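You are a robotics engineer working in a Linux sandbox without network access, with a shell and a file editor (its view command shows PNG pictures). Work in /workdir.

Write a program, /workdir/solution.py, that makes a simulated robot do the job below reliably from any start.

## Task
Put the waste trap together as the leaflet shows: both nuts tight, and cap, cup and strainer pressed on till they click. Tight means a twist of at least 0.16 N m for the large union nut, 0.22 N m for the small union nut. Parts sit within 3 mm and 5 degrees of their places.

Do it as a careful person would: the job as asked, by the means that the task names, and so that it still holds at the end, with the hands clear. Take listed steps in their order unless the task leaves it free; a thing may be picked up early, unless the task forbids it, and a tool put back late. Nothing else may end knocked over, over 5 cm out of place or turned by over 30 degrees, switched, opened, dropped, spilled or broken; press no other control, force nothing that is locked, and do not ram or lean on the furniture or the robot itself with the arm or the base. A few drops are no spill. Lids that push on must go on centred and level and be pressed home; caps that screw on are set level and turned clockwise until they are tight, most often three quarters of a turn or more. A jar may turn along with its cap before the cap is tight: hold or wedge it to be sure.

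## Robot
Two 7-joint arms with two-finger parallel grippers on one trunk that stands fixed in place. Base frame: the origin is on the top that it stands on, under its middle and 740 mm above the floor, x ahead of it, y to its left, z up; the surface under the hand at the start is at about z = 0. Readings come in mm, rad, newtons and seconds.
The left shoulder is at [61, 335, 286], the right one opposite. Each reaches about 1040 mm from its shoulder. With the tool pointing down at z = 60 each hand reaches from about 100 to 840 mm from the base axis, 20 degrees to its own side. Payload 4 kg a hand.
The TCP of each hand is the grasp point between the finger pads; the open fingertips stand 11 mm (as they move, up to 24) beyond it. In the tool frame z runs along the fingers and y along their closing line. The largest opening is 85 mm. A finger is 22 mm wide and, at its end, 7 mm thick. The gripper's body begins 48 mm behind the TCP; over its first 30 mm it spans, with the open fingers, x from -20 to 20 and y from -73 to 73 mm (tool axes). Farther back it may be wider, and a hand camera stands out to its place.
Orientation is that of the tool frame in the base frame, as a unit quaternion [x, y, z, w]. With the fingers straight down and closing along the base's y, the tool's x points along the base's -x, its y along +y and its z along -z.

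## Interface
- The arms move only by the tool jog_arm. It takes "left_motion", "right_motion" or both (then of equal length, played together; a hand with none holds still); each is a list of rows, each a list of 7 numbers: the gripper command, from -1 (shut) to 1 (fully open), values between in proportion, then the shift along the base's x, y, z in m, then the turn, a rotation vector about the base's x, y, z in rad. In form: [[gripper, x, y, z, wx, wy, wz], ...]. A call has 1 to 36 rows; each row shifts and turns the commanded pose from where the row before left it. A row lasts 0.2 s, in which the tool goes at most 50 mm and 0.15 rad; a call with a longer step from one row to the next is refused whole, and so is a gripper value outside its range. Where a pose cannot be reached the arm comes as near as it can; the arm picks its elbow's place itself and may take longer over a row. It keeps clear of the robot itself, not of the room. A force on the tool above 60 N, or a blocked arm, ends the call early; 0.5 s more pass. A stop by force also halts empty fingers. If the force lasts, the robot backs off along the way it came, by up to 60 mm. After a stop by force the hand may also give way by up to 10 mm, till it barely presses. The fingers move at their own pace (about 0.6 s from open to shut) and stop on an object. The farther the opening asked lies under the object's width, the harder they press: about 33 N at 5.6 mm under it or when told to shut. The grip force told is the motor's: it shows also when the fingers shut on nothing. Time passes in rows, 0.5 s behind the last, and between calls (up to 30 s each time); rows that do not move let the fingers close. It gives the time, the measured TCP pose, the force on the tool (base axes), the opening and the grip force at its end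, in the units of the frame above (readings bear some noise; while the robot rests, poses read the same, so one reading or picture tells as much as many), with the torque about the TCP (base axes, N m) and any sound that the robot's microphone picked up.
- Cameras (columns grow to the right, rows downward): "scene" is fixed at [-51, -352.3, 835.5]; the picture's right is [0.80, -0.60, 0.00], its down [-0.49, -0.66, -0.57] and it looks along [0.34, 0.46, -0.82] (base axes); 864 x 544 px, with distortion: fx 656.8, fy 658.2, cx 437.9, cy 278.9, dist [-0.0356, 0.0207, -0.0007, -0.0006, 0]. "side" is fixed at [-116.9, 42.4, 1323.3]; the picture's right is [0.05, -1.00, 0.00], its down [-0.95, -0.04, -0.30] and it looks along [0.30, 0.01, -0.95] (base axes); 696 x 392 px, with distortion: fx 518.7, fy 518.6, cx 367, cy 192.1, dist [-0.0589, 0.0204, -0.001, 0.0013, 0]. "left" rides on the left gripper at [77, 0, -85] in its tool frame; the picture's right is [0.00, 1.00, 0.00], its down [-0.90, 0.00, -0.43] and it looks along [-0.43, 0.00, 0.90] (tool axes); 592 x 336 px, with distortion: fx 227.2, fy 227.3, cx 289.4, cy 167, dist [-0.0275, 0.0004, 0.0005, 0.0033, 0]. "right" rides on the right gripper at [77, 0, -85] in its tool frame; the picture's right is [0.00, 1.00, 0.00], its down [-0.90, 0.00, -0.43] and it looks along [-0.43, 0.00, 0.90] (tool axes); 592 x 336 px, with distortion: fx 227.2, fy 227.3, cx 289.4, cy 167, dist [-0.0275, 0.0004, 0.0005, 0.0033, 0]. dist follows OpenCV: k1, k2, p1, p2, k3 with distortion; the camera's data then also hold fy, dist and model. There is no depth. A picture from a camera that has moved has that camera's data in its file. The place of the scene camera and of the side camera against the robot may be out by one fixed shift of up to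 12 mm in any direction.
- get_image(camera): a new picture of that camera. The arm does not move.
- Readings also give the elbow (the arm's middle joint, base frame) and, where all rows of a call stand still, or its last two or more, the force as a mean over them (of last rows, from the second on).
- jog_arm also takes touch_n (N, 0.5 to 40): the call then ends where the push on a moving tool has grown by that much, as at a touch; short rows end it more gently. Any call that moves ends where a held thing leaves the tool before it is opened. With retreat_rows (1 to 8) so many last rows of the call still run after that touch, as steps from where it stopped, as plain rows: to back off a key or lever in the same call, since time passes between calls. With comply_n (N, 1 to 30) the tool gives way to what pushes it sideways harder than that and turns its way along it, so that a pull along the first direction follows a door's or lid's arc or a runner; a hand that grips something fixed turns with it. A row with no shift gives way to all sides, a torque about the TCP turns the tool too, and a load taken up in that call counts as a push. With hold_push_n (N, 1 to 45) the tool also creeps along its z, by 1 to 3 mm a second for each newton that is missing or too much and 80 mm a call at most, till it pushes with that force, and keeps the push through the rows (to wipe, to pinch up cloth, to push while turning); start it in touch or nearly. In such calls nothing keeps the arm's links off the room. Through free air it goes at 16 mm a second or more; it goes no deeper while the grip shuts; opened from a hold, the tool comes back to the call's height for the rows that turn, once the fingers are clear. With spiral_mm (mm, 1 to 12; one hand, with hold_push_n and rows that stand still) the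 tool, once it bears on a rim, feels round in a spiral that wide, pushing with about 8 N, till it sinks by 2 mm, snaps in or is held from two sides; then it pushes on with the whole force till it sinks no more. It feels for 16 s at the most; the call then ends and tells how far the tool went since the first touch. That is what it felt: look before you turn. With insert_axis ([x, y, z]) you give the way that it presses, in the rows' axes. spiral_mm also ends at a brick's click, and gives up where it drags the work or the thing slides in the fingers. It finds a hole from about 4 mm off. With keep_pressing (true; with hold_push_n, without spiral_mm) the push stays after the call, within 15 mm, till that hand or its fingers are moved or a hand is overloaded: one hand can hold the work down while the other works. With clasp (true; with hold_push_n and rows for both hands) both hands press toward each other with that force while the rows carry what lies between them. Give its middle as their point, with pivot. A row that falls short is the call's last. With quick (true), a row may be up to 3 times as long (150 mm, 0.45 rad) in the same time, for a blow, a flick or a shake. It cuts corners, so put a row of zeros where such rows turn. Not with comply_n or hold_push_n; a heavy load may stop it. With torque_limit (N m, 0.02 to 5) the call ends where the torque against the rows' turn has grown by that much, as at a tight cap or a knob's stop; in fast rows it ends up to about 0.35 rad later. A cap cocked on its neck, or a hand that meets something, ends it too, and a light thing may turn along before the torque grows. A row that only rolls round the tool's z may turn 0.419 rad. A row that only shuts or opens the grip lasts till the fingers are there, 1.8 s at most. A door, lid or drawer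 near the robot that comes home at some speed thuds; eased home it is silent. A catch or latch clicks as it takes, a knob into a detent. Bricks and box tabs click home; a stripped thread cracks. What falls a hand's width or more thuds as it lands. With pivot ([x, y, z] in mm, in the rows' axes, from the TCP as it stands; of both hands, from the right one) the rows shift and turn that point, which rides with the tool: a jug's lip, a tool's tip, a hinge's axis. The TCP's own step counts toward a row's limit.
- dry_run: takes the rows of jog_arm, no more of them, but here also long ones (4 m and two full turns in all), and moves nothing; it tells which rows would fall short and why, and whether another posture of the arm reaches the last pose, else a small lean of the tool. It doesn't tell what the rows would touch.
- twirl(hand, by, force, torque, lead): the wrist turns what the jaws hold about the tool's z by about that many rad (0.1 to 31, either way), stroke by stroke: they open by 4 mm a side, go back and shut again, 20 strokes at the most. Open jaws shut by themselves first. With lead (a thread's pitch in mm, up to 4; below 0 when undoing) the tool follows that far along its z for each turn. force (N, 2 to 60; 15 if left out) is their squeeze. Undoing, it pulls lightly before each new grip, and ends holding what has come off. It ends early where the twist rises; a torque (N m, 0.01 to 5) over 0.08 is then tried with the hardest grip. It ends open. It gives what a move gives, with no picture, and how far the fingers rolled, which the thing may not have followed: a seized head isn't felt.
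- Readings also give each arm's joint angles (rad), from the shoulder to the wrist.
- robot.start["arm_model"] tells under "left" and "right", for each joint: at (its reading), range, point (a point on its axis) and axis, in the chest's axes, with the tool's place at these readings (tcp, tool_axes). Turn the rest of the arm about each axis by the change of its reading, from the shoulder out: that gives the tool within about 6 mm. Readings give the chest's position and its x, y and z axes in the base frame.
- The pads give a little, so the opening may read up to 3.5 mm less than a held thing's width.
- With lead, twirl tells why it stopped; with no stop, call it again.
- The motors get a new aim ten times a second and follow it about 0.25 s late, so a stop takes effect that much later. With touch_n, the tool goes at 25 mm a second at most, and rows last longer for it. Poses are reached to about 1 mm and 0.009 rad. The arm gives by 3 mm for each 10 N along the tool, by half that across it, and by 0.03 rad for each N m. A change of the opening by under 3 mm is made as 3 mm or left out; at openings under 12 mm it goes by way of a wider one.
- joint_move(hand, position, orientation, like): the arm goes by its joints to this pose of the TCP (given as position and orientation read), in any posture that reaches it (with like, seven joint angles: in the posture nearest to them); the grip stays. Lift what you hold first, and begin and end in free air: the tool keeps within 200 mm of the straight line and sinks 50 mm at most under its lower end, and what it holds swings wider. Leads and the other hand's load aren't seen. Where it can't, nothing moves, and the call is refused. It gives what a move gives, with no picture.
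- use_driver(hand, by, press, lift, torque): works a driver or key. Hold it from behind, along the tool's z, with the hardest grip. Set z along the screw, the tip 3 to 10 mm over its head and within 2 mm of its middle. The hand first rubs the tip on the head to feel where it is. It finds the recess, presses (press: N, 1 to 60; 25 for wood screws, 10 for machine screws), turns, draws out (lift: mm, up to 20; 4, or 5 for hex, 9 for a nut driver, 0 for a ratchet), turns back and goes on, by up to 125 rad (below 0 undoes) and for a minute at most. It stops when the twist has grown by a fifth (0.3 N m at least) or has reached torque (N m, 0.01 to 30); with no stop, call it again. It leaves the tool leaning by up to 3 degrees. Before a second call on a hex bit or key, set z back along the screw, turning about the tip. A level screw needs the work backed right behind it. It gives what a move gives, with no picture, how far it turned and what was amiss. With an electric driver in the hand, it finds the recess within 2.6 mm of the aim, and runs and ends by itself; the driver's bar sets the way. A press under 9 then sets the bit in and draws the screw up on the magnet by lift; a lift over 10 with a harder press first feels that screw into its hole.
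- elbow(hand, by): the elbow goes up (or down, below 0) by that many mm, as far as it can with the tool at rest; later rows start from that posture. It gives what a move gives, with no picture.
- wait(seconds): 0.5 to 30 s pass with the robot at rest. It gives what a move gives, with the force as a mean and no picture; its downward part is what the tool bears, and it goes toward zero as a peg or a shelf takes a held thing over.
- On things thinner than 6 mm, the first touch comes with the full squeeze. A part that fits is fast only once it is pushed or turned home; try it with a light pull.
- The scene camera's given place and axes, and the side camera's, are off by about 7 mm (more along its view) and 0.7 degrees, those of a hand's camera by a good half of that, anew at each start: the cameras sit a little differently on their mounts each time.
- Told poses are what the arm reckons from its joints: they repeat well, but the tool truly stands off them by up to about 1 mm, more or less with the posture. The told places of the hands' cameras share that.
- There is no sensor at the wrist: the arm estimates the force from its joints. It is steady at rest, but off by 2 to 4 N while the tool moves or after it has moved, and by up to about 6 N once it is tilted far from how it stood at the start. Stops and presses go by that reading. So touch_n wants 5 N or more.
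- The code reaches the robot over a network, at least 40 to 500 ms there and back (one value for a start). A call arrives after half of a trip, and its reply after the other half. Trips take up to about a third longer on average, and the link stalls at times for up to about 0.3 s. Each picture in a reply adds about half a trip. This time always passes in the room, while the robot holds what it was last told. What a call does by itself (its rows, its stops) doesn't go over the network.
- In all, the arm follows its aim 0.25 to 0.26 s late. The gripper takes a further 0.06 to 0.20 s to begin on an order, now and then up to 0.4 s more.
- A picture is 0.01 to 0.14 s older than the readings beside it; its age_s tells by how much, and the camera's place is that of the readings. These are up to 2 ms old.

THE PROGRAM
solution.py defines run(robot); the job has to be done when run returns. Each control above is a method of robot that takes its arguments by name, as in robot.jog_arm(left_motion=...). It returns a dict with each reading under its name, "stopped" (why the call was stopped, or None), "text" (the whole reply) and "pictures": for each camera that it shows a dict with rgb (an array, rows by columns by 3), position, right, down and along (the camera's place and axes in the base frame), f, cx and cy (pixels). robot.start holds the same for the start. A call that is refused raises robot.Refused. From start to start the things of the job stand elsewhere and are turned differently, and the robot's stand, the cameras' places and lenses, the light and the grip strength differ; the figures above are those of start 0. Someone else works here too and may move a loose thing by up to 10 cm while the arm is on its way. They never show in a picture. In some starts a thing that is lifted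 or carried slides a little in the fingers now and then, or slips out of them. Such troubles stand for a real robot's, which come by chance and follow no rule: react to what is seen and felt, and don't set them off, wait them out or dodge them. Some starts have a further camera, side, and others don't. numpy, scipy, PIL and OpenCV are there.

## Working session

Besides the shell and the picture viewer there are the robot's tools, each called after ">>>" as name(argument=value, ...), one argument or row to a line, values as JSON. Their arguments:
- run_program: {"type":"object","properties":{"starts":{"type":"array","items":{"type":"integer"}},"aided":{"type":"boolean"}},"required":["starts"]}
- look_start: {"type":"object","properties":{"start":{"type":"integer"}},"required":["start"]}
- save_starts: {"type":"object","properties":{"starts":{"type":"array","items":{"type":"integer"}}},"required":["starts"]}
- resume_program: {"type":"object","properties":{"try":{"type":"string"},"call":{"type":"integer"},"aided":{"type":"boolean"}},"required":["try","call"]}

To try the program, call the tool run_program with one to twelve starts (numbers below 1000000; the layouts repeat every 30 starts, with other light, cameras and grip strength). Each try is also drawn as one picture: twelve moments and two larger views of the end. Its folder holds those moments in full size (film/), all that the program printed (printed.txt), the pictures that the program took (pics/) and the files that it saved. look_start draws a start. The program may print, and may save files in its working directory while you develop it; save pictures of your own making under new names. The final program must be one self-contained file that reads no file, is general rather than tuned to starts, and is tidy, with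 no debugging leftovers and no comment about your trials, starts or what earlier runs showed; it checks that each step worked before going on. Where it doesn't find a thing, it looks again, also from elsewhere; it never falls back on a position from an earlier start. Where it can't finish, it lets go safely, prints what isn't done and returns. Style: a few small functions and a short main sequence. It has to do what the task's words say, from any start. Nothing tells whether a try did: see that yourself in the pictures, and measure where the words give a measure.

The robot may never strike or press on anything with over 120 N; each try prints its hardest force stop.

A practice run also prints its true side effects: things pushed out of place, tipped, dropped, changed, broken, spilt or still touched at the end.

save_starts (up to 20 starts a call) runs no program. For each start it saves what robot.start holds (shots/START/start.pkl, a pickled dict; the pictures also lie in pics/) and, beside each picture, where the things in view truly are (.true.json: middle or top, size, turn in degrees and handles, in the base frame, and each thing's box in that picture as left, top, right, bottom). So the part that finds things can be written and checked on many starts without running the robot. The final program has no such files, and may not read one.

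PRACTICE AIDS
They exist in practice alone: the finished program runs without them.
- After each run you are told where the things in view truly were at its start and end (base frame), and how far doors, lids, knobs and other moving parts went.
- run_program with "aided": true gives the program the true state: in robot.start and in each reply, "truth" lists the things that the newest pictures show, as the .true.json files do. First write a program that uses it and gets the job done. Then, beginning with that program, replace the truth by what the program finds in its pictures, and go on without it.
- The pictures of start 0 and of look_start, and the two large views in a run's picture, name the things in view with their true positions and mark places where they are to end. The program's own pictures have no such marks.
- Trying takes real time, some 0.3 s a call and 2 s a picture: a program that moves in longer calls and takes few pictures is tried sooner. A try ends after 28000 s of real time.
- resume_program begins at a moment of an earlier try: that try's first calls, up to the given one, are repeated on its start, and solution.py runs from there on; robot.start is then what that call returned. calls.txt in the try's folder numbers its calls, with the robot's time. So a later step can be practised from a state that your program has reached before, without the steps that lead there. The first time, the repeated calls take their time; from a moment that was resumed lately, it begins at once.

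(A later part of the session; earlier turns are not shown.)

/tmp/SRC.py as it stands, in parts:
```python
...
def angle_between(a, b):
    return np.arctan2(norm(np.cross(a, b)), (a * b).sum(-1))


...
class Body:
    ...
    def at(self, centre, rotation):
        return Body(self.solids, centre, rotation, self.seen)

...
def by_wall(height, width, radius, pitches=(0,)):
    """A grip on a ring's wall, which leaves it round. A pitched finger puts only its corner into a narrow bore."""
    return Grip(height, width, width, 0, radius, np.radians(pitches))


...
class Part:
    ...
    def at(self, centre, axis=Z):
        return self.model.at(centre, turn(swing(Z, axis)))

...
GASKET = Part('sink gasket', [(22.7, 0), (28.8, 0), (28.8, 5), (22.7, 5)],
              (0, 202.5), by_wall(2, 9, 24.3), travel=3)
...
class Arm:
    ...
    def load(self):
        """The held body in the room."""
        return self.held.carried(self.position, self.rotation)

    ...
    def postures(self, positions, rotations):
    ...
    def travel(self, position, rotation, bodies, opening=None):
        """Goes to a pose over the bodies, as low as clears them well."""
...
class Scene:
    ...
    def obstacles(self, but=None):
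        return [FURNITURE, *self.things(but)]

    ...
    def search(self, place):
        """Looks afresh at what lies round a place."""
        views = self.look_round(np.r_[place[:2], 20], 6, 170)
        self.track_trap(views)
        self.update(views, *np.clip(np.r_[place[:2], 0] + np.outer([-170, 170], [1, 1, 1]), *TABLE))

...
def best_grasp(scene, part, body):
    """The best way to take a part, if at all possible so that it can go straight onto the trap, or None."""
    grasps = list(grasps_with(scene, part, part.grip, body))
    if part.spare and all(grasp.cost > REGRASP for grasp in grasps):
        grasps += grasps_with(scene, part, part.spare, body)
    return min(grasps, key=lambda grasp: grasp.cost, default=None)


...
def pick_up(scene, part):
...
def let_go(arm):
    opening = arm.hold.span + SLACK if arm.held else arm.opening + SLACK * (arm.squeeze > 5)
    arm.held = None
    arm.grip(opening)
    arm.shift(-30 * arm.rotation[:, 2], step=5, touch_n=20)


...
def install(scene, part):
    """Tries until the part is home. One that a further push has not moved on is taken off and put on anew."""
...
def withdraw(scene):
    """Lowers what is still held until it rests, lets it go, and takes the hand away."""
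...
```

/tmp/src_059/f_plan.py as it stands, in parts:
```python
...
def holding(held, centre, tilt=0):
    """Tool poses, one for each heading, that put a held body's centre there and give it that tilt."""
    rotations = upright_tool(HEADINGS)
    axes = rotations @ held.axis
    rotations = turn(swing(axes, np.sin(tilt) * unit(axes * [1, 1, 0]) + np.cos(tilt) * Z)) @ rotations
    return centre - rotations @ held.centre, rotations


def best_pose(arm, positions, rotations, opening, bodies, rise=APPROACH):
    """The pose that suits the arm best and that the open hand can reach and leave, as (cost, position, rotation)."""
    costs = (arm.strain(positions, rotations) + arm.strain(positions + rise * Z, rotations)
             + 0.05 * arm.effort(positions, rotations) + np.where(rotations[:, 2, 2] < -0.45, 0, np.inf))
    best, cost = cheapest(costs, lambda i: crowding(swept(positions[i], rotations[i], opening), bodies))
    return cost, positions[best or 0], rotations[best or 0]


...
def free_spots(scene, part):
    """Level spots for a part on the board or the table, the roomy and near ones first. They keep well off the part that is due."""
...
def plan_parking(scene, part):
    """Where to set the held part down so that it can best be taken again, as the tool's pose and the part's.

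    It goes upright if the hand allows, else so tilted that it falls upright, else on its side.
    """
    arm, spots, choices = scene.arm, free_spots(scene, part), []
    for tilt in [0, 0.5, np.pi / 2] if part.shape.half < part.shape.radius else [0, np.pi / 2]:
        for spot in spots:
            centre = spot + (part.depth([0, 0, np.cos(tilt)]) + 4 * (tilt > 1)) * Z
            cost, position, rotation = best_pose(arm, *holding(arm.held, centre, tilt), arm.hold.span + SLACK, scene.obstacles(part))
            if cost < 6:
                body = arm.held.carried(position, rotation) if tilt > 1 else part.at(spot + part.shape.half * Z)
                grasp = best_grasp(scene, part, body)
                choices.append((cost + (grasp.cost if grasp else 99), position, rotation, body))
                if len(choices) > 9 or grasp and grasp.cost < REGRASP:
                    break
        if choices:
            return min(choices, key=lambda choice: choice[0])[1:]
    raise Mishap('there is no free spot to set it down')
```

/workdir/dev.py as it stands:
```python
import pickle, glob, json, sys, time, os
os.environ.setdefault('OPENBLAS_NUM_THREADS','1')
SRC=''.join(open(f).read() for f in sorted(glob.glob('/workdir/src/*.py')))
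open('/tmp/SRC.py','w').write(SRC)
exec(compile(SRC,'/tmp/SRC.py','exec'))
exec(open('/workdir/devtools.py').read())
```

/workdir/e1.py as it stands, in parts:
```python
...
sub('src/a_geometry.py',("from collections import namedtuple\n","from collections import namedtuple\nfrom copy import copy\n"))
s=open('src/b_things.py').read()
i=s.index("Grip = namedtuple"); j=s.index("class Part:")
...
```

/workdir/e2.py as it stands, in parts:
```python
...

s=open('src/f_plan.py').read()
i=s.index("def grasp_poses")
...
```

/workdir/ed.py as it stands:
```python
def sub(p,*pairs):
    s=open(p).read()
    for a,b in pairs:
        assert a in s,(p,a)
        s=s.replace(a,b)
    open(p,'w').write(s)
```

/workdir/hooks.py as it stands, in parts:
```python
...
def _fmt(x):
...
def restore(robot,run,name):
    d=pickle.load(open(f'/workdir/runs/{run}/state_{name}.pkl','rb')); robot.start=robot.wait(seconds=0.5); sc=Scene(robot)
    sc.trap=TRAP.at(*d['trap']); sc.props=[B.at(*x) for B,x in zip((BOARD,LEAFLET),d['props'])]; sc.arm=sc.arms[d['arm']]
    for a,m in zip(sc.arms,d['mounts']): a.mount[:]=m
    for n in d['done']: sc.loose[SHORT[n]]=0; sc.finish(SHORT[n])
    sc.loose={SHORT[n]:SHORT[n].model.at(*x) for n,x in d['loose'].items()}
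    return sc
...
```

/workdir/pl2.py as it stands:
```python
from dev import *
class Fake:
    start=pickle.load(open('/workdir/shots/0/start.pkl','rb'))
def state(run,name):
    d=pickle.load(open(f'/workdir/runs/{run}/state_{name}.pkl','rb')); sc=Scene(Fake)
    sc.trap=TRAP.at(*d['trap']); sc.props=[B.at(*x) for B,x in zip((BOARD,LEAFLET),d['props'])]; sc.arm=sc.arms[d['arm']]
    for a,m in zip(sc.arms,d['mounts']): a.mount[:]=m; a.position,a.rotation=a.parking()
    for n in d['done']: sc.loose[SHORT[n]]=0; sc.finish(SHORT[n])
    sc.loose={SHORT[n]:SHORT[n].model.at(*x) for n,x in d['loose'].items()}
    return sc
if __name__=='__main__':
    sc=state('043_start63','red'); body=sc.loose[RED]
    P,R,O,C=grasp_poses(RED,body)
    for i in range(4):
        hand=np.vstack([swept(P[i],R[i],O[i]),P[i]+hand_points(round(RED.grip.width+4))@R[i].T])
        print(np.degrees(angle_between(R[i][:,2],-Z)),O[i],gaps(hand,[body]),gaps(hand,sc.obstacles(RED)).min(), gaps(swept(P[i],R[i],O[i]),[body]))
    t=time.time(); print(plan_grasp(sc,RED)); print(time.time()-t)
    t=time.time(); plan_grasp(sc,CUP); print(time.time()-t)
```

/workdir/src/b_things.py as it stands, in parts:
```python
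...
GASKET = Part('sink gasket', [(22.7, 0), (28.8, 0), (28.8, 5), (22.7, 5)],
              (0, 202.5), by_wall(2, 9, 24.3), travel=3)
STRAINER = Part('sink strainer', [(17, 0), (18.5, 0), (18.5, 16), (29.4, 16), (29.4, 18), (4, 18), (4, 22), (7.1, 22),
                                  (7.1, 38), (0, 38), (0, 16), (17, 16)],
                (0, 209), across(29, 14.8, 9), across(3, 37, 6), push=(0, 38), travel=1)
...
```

```bash
cd /workdir; grep -m3 'find_parts {.*gasket' runs/061_start292/log.txt | cut -c1-200; ./lgp 061_start292 strainer 2000 230 | grep -v -E '^ *[0-9.]+ (refine|\. |> track|> confirm|< agree|< offset|< engaged)' | awk '!/ view /{print;p=""} / view /{k=$4 $5 $6 $7; if(k!=p) print substr($0,1,60); p=k}' | head -120
```

```text
 795.2    < find_parts {gasket:<[231.9 418.7   2.5] t0.0>, strainer:<[ 381.9 -244.1   21.8] t20.0>}
 830.9     < find_parts {gasket:<[232.5 418.1   2.5] t0.0>}
 873.8     < find_parts {gasket:<[232.4 418.1   2.5] t0.0>}
1159.5 > install strainer [call 187]
1159.5 > advance strainer True [call 187]
1159.5 > pick_up strainer [call 187]
1159.5 < plan_grasp G(right [ 381.8 -252.9 45.9] slant 20 open 31 span 14.8 h 29 cost 4.2 [-0.07 0.58 2.27 0.87 0.46 0.7 ])
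1176.5 view 75 ([381.0, -245.0, 24.0], 21) T[338.2, 90. , 0.
1178.5 < plan_grasp G(right [ 381.9 -253.1 47.3] slant 19 open 31 span 14.8 h 29 cost 2.4 [-0.06 0.57 2.26 0.83 0.47 0.73])
1186.2 view 77 ([381.0, -245.0, 24.0], 21) T[338.2, 90. , 0.
1193.2 > put_on strainer [call 199]
1193.2 > line_up strainer [ 1. -0. 0. -0. -1. -0. 0. 0. -1.] [call 199]
1196.4 ! line_up it slipped out of the fingers
1196.4 ! put_on it slipped out of the fingers
1196.4 ! advance it slipped out of the fingers
1196.4 > recover strainer [call 200]
1199.3 > search [377.1 -76.9 271.6] [call 202]
1201.3 view 78 ([160.0, -71.0, 18.0], 140) T[338.2, 90. , 0.
1230.6 < find_parts {}
1230.6 > survey [-20.8 19. 28.5] [call 214]
1239.5 view 84 ([160.0, -71.0, 18.0], 140) T[338.2, 90. , 0.
1279.7 < find_parts {gasket:<[232.1 418.6 2.5] t0.0>, strainer:<[159.5 -70.1 18. ] t139.1>}
1279.7 > advance strainer True [call 240]
1279.7 > pick_up strainer [call 240]
1279.7 < plan_grasp G(right [167.2 -66.1 42.9] slant 42 open 53 span 37 h 3 cost 44.5 [ 1.34 0.91 1.71 -0.15 1.25 -0.62])
1309.8 view 96 ([160.0, -71.0, 18.0], 140) T[338.2, 90. , 0.
1324.7 < plan_grasp G(right [168. -66.5 44.8] slant 42 open 53 span 37 h 3 cost 42.8 [ 1.31 0.91 1.7 -0.12 1.27 -0.6 ])
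1334.5 view 100 ([160.0, -71.0, 18.0], 140) T[338.2, 90. , 0
1340.8 > put_on strainer [call 255]
1340.8 > set_down strainer [call 255]
1340.8 < plan_parking ([277.6 196.8 57.9], [-0.9 0.3 -0.3 0.2 1. 0.1 0.3 -0. -1. ], <[258. 202. 41.4] t90.0>)
1372.3 ! set_down it slipped out of the fingers
1372.3 ! put_on it slipped out of the fingers
1372.3 ! advance it slipped out of the fingers
1372.3 > recover strainer [call 256]
1375.3 > search [172. -34.3 169. ] [call 258]
1377.3 view 101 ([182.0, -76.0, 18.0], 140) T[338.2, 90. , 0
1401.9 < find_parts {strainer:<[182.2 -75.4 18.1] t137.5>}
1401.9 > advance strainer True [call 270]
1401.9 > pick_up strainer [call 270]
1401.9 < plan_grasp G(right [183.7 -79.8 41.2] slant 49 open 53 span 37 h 3 cost 37.5 [ 0.47 0.89 2.07 0.72 1. -0.07])
1419.8 view 107 ([182.0, -76.0, 18.0], 140) T[338.2, 90. , 0
1437.6 < plan_grasp G(right [184. -80. 42.5] slant 50 open 53 span 37 h 3 cost 37.6 [ 0.46 0.89 2.06 0.72 1. -0.07])
1446.9 view 111 ([182.0, -76.0, 18.0], 140) T[338.2, 90. , 0
1454.2 > put_on strainer [call 284]
1454.2 > set_down strainer [call 284]
1454.2 < plan_parking ([ 412. -170. 58.7], [ 0.9 0.5 -0. 0.5 -0.9 0. 0. -0. -1. ], <[ 426. -162. 41.4] t90.0>)
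1493.0 < put_on False
1493.0 > advance strainer True [call 288]
1493.0 > pick_up strainer [call 288]
1493.0 < plan_grasp G(right [ 412.1 -170. 58.6] slant 0 open 53 span 37 h 3 cost 35.9 [ 0.44 0.58 2.03 0. 0.53 -0.09])
1505.5 view 112 ([460.0, -156.0, 26.0], 140) T[338.2, 90. , 
1520.3 < plan_grasp G(right [ 463.4 -152.4 50.3] slant 50 open 53 span 37 h 3 cost 37.7 [ 0.8 1.09 1.3 -0.55 1.48 -0.71])
1533.7 view 116 ([460.0, -156.0, 26.0], 140) T[338.2, 90. , 
1539.8 > put_on strainer [call 301]
1539.8 > set_down strainer [call 301]
1539.8 < plan_parking ([ 421.4 -178.3 59.4], [ 0.3 1. 0. 1. -0.3 0. 0. -0. -1. ], <[ 426. -162. 41.4] t90.0>)
1578.1 < put_on False
1578.1 > advance strainer True [call 305]
1578.1 > pick_up strainer [call 305]
1578.1 < plan_grasp G(right [ 421.9 -177.5 58.6] slant 0 open 53 span 37 h 3 cost 35.8 [ 0.41 0.58 2.01 -0. 0.54 -0.9 ])
1589.8 view 117 ([447.0, -132.0, 26.0], 140) T[338.2, 90. , 
1603.2 < plan_grasp G(right [ 445.2 -131.3 51.1] slant 49 open 53 span 37 h 3 cost 38.1 [ 1.04 0.83 2.23 -1.66 0.84 -0.1 ])
1614.7 view 121 ([447.0, -132.0, 26.0], 140) T[338.2, 90. , 
1620.7 > put_on strainer [call 318]
1620.7 > set_down strainer [call 318]
1620.7 < plan_parking ([ 414.6 -173.4 58.7], [ 0.7 0.7 -0. 0.7 -0.7 0. 0. -0. -1. ], <[ 426. -162. 41.4] t90.0>)
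1661.0 < put_on False
1661.0 > advance strainer True [call 322]
1661.0 > pick_up strainer [call 322]
1661.0 < plan_grasp G(right [ 414.7 -173.3 58.6] slant 0 open 53 span 37 h 3 cost 35.9 [ 0.43 0.58 2.03 -0. 0.53 -0.36])
1673.6 view 122 ([457.0, -149.0, 26.0], 140) T[338.2, 90. , 
1688.5 < plan_grasp G(right [ 464.7 -143.5 49.2] slant 55 open 53 span 37 h 3 cost 38.7 [ 0.79 1.2 1.12 -0.53 1.66 -0.88])
1702.5 view 126 ([457.0, -149.0, 26.0], 140) T[338.2, 90. , 
1709.1 > put_on strainer [call 335]
1709.1 > set_down strainer [call 335]
1709.1 < plan_parking ([ 421.8 -177.6 58.7], [ 0.3 1. 0. 1. -0.3 0. 0. -0. -1. ], <[ 426. -162. 41.4] t90.0>)
1747.7 < put_on False
1747.7 > advance strainer True [call 339]
1747.7 > pick_up strainer [call 339]
1747.7 < plan_grasp G(right [ 421.9 -177.5 58.6] slant 0 open 53 span 37 h 3 cost 35.8 [ 0.41 0.58 2.01 -0. 0.54 -0.9 ])
1760.6 view 127 ([463.0, -124.0, 24.0], 124) T[338.2, 90. , 
1770.2 ! confirm it does not lie as it was seen
1770.2 ! pick_up it does not lie as it was seen
1770.2 ! advance it does not lie as it was seen
1770.2 > recover strainer [call 347]
1774.5 > search [ 426. -162. 41.4] [call 349]
1776.5 view 131 ([463.0, -124.0, 24.0], 124) T[338.2, 90. , 
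1798.4 < find_parts {strainer:<[ 463.7 -123.5 24.1] t123.6>}
1798.4 > advance strainer True [call 361]
1798.4 > pick_up strainer [call 361]
1798.4 < plan_grasp G(left [ 467.5 -123.3 47.3] slant 34 open 53 span 37 h 3 cost 38.3 [-1.1 0.89 1.58 0.97 0.66 1.2 ])
1826.7 view 137 ([463.0, -124.0, 24.0], 124) T[338.2, 90. , 
1841.6 < plan_grasp G(left [ 467.1 -124.6 48.4] slant 35 open 53 span 37 h 3 cost 36.7 [-1.11 0.89 1.59 1.01 0.66 1.16])
1855.2 view 141 ([463.0, -124.0, 24.0], 124) T[338.2, 90. , 
1861.8 > put_on strainer [call 375]
1861.8 > set_down strainer [call 375]
1861.8 < plan_parking ([ 353.4 -150.6 58.7], [-0.7 -0.7 0. -0.7 0.7 0. -0. 0. -1. ], <[ 342. -162. 41.4] t90.0>)
1900.3 < put_on False
1900.3 > advance strainer True [call 379]
1900.3 > pick_up strainer [call 379]
1900.3 < plan_grasp G(left [ 353.3 -150.7 58.6] slant 0 open 53 span 37 h 3 cost 35.4 [-1.03 0.86 1.37 -0. 0.91 1.33])
1911.7 view 142 ([315.0, -185.0, 27.0], 180) T[338.2, 90. , 
1924.5 < plan_grasp G(left [ 323.7 -176.4 55.2] slant 45 open 53 span 37 h 3 cost 51.6 [-0.71 0.99 1.47 -0.96 1.03 -0.82])
1933.3 view 146 ([315.0, -185.0, 27.0], 180) T[338.2, 90. , 
1939.7 > put_on strainer [call 392]
1939.7 > set_down strainer [call 392]
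1939.7 < plan_parking ([ 314.5 -141.4 53.6], [ 0.7 0.3 0.7 0.2 -1. 0.2 0.7 -0. -0.7], <[ 342. -134. 41.4] t90.0>)
1980.2 < put_on False
1980.2 > advance strainer True [call 396]
1980.2 > pick_up strainer [call 396]
1980.2 < plan_grasp G(left [ 326.5 -138.1 58.6] slant 0 open 53 span 37 h 3 cost 35.5 [-1.06 0.81 1.47 -0. 0.85 -1.32])
1996.8 view 147 ([366.0, -139.0, 26.0], 140) T[338.2, 90. , 
2011.9 < plan_grasp G(left [ 367.8 -137.4 51. ] slant 49 open 53 span 37 h 3 cost 37.4 [-0.57 0.99 1.57 -1.1 1.01 -0.7 ])
2027.3 view 151 ([366.0, -139.0, 26.0], 140) T[338.2, 90. , 
2034.0 > put_on strainer [call 409]
2034.0 > set_down strainer [call 409]
2034.0 < plan_parking ([ 326.1 -157.7 59. ], [ 1. -0.3 -0. -0.3 -1. 0. -0. -0. -1. ], <[ 342. -162. 41.4] t90.0>)
2073.2 < put_on False
2073.2 < install False
```

```bash
cd /workdir; cat > t47.py <<'E'
from dev import *
from pl2 import state
import SRC
E
cat > t47.py <<'E'
from dev import *
from pl2 import state
sc=state('059_start292','gasket')
print([ (j['range']) for j in pickle.load(open('shots/0/start.pkl','rb'))['arm_model']['left']['joints']] if 'joints' in pickle.load(open('shots/0/start.pkl','rb'))['arm_model']['left'] else pickle.load(open('shots/0/start.pkl','rb'))['arm_model']['left'].keys())
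b=GASKET.at((231,418,2.5))
t=time.time(); print(best_grasp(sc,GASKET,b),time.time()-t)
GASKET.spare=by_wall(2,9,24.3,(-45,-30,-15,15,30,45))
for c in (231,418),(200,440),(160,480),(230,335),(180,230),(150,0),(100,200),(560,420),(300,560),(140,-480):
    t=time.time(); g=best_grasp(sc,GASKET,GASKET.at((*c,2.5))); print(c,g and (g.arm.side,round(g.cost,1),np.degrees(angle_between(g.rotation[:,2],-Z)).round(),g.arm.postures(g.position[None],g.rotation[None])),round(time.time()-t,1))
E
python t47.py
```

```text
dict_keys(['at', 'range', 'point', 'axis', 'slides', 'tcp', 'tool_axes'])
None 0.005193233489990234
(231, 418) ('right', 23.8, 15.0, array([[ 1.33,  1.23,  0.67,  0.15,  1.02, -0.57]])) 1.8
(200, 440) ('right', 24.0, 15.0, array([[ 1.38,  1.29,  0.53,  0.13,  1.09, -0.5 ]])) 1.2
(160, 480) ('right', 25.2, 30.0, array([[ 1.34,  1.24,  0.75,  0.49,  0.82, -1.03]])) 0.9
(230, 335) ('right', 4.3, 0.0, array([[1.35, 1.28, 0.52, 0.  , 1.34, 0.82]])) 0.5
(180, 230) ('right', 3.5, 0.0, array([[ 1.36,  0.88,  1.45,  0.  ,  0.81, -1.52]])) 0.4
(150, 0) ('right', 4.2, 0.0, array([[ 1.29,  0.63,  2.11,  0.  ,  0.4 , -1.33]])) 0.7
(100, 200) ('right', 3.5, 0.0, array([[ 1.49,  0.82,  1.61,  0.  ,  0.71, -1.65]])) 0.4
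(560, 420) ('left', 4.9, 0.0, array([[0.16, 0.85, 1.54, 0.  , 0.76, 1.73]])) 0.4
(300, 560) ('left', 5.6, 0.0, array([[ 0.76,  0.61,  2.17, -0.  ,  0.36,  1.54]])) 0.2
(140, -480) ('right', 25.3, 30.0, array([[-1.  ,  0.7 ,  2.27, -0.17,  0.69, -0.06]])) 1.0
```

```bash
cd /workdir; python - <<'E'
from ed import sub
sub('src/b_things.py',('(0, 202.5), by_wall(2, 9, 24.3), travel=3)','(0, 202.5), by_wall(2, 9, 24.3), by_wall(2, 9, 24.3, (-30, -15, 15, 30)), travel=3)'))
sub('src/f_plan.py',
('It goes upright if the hand allows, else so tilted that it falls upright, else on its side.','It goes upright if the hand allows, else so tilted that it falls upright, else leaning, else on its side.'),
('[0, 0.5, np.pi / 2] if part.shape.half','[0, 0.5, 1.05, np.pi / 2] if part.shape.half'))
E
cp wrapper.py solution.py; cat >> solution.py <<'E'
def experiment(robot):
    sc=restore(robot,'059_start292','gasket'); sc.arm=sc.arms[1]; let_go(sc.arm); sc.loose[GASKET]=GASKET.at((232,418.4,2.5))
    globals()['TRIES']=4
    print(install(sc,GASKET))
    g=STRAINER.grip; sp=STRAINER.spare; STRAINER.grip=g._replace(pitches=np.radians([-60,60])); STRAINER.spare=None
    pick_up(sc,STRAINER); STRAINER.grip=g; STRAINER.spare=sp; arm=sc.arm
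    for spot in free_spots(sc,STRAINER):
        c,P,R=best_pose(arm,*holding(arm.held,spot+42*Z,1.95),30,sc.obstacles(STRAINER))
        if c<8: break
    print(c,P)
    arm.travel(P,R,sc.obstacles()); b=arm.load(); let_go(arm); sc.search(b.centre); print(_fmt(sc.loose))
    globals()['TRIES']=5
    print(install(sc,STRAINER))
    withdraw(sc)
E
```

```text
(no output)
```

>>> resume_program(
  try="059_start292",
  call=290,
  aided=true,
)

```text
start 292: the program ran to its end; ended at 875 s after 79 calls; force stops 0; side effects: none; picture: runs/062_start292/film.png
truly, at the start (base frame, mm): bottle trap middle [339.0, 45.0, 61.0], turned -89.0 degrees; tail pipe middle [443.0, 83.0, 51.0], turned 96.0 degrees; hose tail middle [417.0, -147.0, 47.0], turned 57.0 degrees; large sealing ring middle [358.0, 184.0, 13.0], turned 105.0 degrees; small sealing ring middle [246.0, -79.0, 13.0], turned 7.0 degrees; sink gasket middle [293.0, 279.0, 19.0], turned -89.0 degrees; large union nut middle [255.0, 203.0, 22.0], turned -89.0 degrees; small union nut middle [234.0, -158.0, 22.0], turned 28.0 degrees; blanking cap middle [472.0, -236.0, 13.0], turned 108.0 degrees; waste cup middle [396.0, 304.0, 32.0], turned 79.0 degrees; sink strainer middle [381.0, -244.0, 24.0], turned 24.0 degrees; waste trap leaflet middle [611.0, 14.0, 133.0], turned -90.0 degrees; green work board middle [338.0, 45.0, 12.0], turned -89.0 degrees
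truly, at the end (base frame, mm): bottle trap middle [340.0, 45.0, 61.0], turned -89.0 degrees; tail pipe middle [338.0, 90.0, 131.0], turned 110.0 degrees; hose tail middle [340.0, -10.0, 127.0], turned 89.0 degrees; sink gasket middle [338.0, 90.0, 203.0], turned -109.0 degrees; large union nut middle [338.0, 90.0, 113.0], turned -104.0 degrees; small union nut middle [340.0, -10.0, 112.0], turned 34.0 degrees; blanking cap middle [340.0, -10.0, 160.0], turned -175.0 degrees; waste cup middle [338.0, 90.0, 179.0], turned 88.0 degrees; sink strainer middle [381.0, -245.0, 24.0], turned 24.0 degrees; green work board middle [339.0, 45.0, 12.0], turned -89.0 degrees; waste trap leaflet middle [611.0, 14.0, 133.0], turned -90.0 degrees
sink gasket: the fingers find no room round it
sink gasket: it is nowhere to be seen
True
ing>", line 78, in run
  File "solution.py", line 8, in experiment
    pick_up(sc,STRAINER); STRAINER.grip=g; STRAINER.spare=sp; arm=sc.arm
    ~~~~~~~^^^^^^^^^^^^^
  File "<string>", line 37, in g
  File "SRC.py", line 1282, in pick_up
    scene.use(plan_grasp(scene, part).arm)
              ~~~~~~~~~~^^^^^^^^^^^^^
  File "<string>", line 37, in g
  File "SRC.py", line 1239, in plan_grasp
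    raise Mishap('the fingers find no room round it')
<run_path>.Mishap: the fingers find no room round it

sim 874.4 real 240 cpu 30 views 31
```

```bash
cd /workdir; ls; wc -l src/*.py; cat solution.py | tail -60; ./lgp 062_start292 gasket 60 220
```

```text
SRC.py
__pycache__
batch.py
bench.py
col.py
dev.py
devtools.py
dims.py
e1.py
e2.py
ed.py
hooks.py
kin.py
lg
lgp
lib0.py
lib1.py
lib2.py
log.txt
m1.py
m2.py
m3.py
meas.py
parts.pkl
pics
pl1.py
pl2.py
q.py
queue.txt
runs
scene.pkl
shots
show.py
sm
solution.py
src
st1.py
start0
t1.py
t10.py
t11.py
t12.py
t13.py
t14.py
t15.py
t16.py
t17.py
t18.py
t19.py
t2.py
t20.py
t21.py
t22.py
t23.py
t24.py
t25.py
t26.py
t27.py
t28.py
t29.py
t3.py
t30.py
t31.py
t32.py
t33.py
t34.py
t35.py
t36.py
t37.py
t38.py
t39.py
t4.py
t40.py
t41.py
t42.py
t43.py
t44.py
t45.py
t46.py
t47.py
t5.py
t6.py
t7.py
t8.py
t9.py
truth0.json
v
views.pkl
vw.py
wrapper.py
  219 src/a_geometry.py
  161 src/b_things.py
  352 src/c_vision.py
  187 src/d_arm.py
  202 src/e_scene.py
  152 src/f_plan.py
  358 src/g_job.py
 1631 total
exec(open('/workdir/dev.py').read().replace("/tmp/SRC.py","SRC.py"))
exec(open('/workdir/hooks.py').read())
def experiment(robot):
    sc=restore(robot,'059_start292','gasket'); sc.arm=sc.arms[1]; let_go(sc.arm); sc.loose[GASKET]=GASKET.at((232,418.4,2.5))
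    globals()['TRIES']=4
    print(install(sc,GASKET))
    g=STRAINER.grip; sp=STRAINER.spare; STRAINER.grip=g._replace(pitches=np.radians([-60,60])); STRAINER.spare=None
    pick_up(sc,STRAINER); STRAINER.grip=g; STRAINER.spare=sp; arm=sc.arm
    for spot in free_spots(sc,STRAINER):
        c,P,R=best_pose(arm,*holding(arm.held,spot+42*Z,1.95),30,sc.obstacles(STRAINER))
        if c<8: break
    print(c,P)
    arm.travel(P,R,sc.obstacles()); b=arm.load(); let_go(arm); sc.search(b.centre); print(_fmt(sc.loose))
    globals()['TRIES']=5
    print(install(sc,STRAINER))
    withdraw(sc)
 712.4 > install gasket [call 4]
 712.4 < offset (344.31, -200.00, 0.00)
 712.4 < engaged False
 712.4 > advance gasket True [call 4]
 712.4 > pick_up gasket [call 4]
 712.4 < plan_grasp G(right [255.2 409.9 28.7] slant 15 open 25 span 9 h 2 cost 23.6 [ 1.35 1.22 0.68 -0.09 0.99 0.34])
 719.6 . r [231.5 358.5 72.5] f [0.2 0.7 0.6] mz 0.03 w 85.1 0.1 
 719.6 view 0 ([338.0, 90.0, 203.0], 0) T[338.2, 90. , 0. ] -89.0
 724.8 . r [264.3 362.6 47.5] f [0.5 0.6 2.5] mz 0.18 w 84.9 0.0 
 724.8 view 1 ([338.0, 90.0, 203.0], 0) T[338.2, 90. , 0. ] -89.0
 724.8 > confirm gasket [call 8]
 724.8 refine v[0, 1] solids 1 <[228.7 415.6 4.1] t0.7> d[-3.3 -2.8 1.6] rot[-0.5 0.4 -0. ] q 0.14 
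 724.8 refine v[0, 1] solids 1 <[211.5 415.7 21.3] t42.4> d[ 0.3 -1.1 -0.4] rot[-0.2 -1.2 -0.3] q 0.19 
 724.8 refine v[0, 1] solids 1 <[226.5 415. 23. ] t131.4> d[ 2.6 -0.2 -0.3] rot[ 1. -1. 1.1] q 0.18 
 724.8 refine v[0, 1] solids 1 <[235.2 414.7 27.8] t55.4> d[ 1. -0.4 -1.1] rot[ 0. 2.4 -0.2] q 0.17 
 724.8 < agreement 0.31
 724.8 ! plan_grasp the fingers find no room round it
 724.8 ! pick_up the fingers find no room round it
 724.8 ! advance the fingers find no room round it
 724.8 > recover gasket [call 8]
 727.3 . r [264.1 362.8 47.6] f [0.5 0.5 2.5] mz 0.17 w 84.9 0.1 
 729.3 . r [271.9 349.7 73.7] f [0.6 1.5 0.6] mz 0.09 w 85.1 0.1 
 729.3 > search [211.5 415.7 21.3] [call 10]
 730.9 . r [251.2 345.5 169.6] f [2.9 2. 1. ] mz 0.29 w 84.9 0.1 
 730.9 view 2 ([338.0, 90.0, 203.0], 0) T[338.2, 90. , 0. ] -89.0
 736.7 . r [245.4 356.7 179.4] f [0.6 1.1 1.8] mz 0.15 w 84.9 0.0 
 736.7 view 3 ([338.0, 90.0, 203.0], 0) T[338.2, 90. , 0. ] -89.0
 743.3 . r [212. 304.1 152.5] f [1.3 1.7 1.8] mz 0.14 w 84.9 0.1 
 743.3 view 4 ([338.0, 90.0, 203.0], 0) T[338.2, 90. , 0. ] -89.0
 745.2 . r [267.3 318.3 152.3] f [-0.5 0.9 0.7] mz 0.02 w 84.9 0.1 
 745.2 view 5 ([338.0, 90.0, 203.0], 0) T[338.2, 90. , 0. ] -89.0
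 750.5 . r [211. 320.1 161.4] f [1.6 1.8 0.5] mz 0.24 w 85.1 0.0 
 750.5 view 6 ([338.0, 90.0, 203.0], 0) T[338.2, 90. , 0. ] -89.0
 752.6 . r [284. 290.2 125.4] f [1.3 1.9 2.5] mz 0.3 w 84.9 0.0 
 752.6 view 7 ([338.0, 90.0, 203.0], 0) T[338.2, 90. , 0. ] -89.0
 752.6 > track_trap [call 22]
 752.6 refine v[4, 5, 6, 7] solids 15 <[338. 90.8 0. ] t0.0> d[0. 0. 0.] rot[0. 0. 0.] q 0.00 
 752.6 refine v[4, 5, 6, 7] solids 15 <[338. 90.8 0. ] t0.0> d[0. 0. 0.] rot[0. 0. 0.] q 0.00 
 752.6 refine v[4, 5, 6, 7] solids 15 <[338. 90.8 0. ] t0.0> d[0. 0. 0.] rot[0. 0. 0.] q 0.00 
 752.6 refine v[4, 5, 6, 7] solids 15 <[338. 90.8 0. ] t0.0> d[0. 0. 0.] rot[0. 0. 0.] q 0.00 
 752.6 refine v[4, 5, 6, 7] solids 15 <[338. 90.8 0. ] t0.0> d[0. 0. 0.] rot[0. 0. 0.] q 0.00 
 752.6 refine v[4, 5, 6, 7] solids 15 <[357.9 89.3 0. ] t0.0> d[0. 0. 0.] rot[0. 0. 0.] q 0.00 
 752.6 refine v[4, 5, 6, 7] solids 15 <[348. 90.6 0. ] t0.0> d[0. 0. 0.] rot[0. 0. 0.] q 0.00 
 752.6 refine v[4, 5, 6, 7] solids 15 <[328. 90.1 0. ] t0.0> d[0. 0. 0.] rot[0. 0. 0.] q 0.00 
 752.6 refine v[4, 5, 6, 7] solids 15 <[318.2 88.3 0. ] t0.0> d[0. 0. 0.] rot[0. 0. 0.] q 0.00 
 752.6 refine v[4, 5, 6, 7] solids 15 <[338. 90.8 0. ] t0.0> d[0. 0. 0.] rot[0. 0. 0.] q 0.00 
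 756.7 . r [391.4 15.4 293.2] f [-0.3 1.7 0.3] mz -0.01 w 85.1 0.1 
 756.7 view 8 ([338.0, 90.0, 203.0], 0) T[338.2, 90. , 0. ] -89.0
 758.7 . r [304.3 46.1 293.2] f [1.5 1.6 1. ] mz -0.11 w 85.1 0.1 
 758.7 view 9 ([338.0, 90.0, 203.0], 0) T[338.2, 90. , 0. ] -89.0
 764.4 . r [373.7 46.1 293. ] f [-0.5 0.2 0.3] mz -0.11 w 84.9 0.1 
 764.4 view 10 ([338.0, 90.0, 203.0], 0) T[338.2, 90. , 0. ] -89.0
 767.2 . r [356.6 15.2 292.6] f [0.4 0.9 1.4] mz -0.1 w 85.1 0.2 
 767.2 view 11 ([338.0, 90.0, 203.0], 0) T[338.2, 90. , 0. ] -89.0
 774.0 . r [216.4 117. 247.8] f [-0.9 0.8 1.2] mz -0.13 w 84.9 0.0 
 774.0 view 12 ([338.0, 90.0, 203.0], 0) T[338.2, 90. , 0. ] -89.0
 774.0 refine v[9, 10, 11, 12] solids 15 <[337.8 90.6 0. ] t0.0> d[-0.2 0.7 0. ] rot[0. 0. 2.9] q 0.46 
 774.0 < find_parts {}
 774.0 > survey [-29.2 65.2 12.7] [call 32]
 781.0 . r [ 278. -125.7 276. ] f [-0.6 0. 0.7] mz 0.03 w 84.9 0.0 
```

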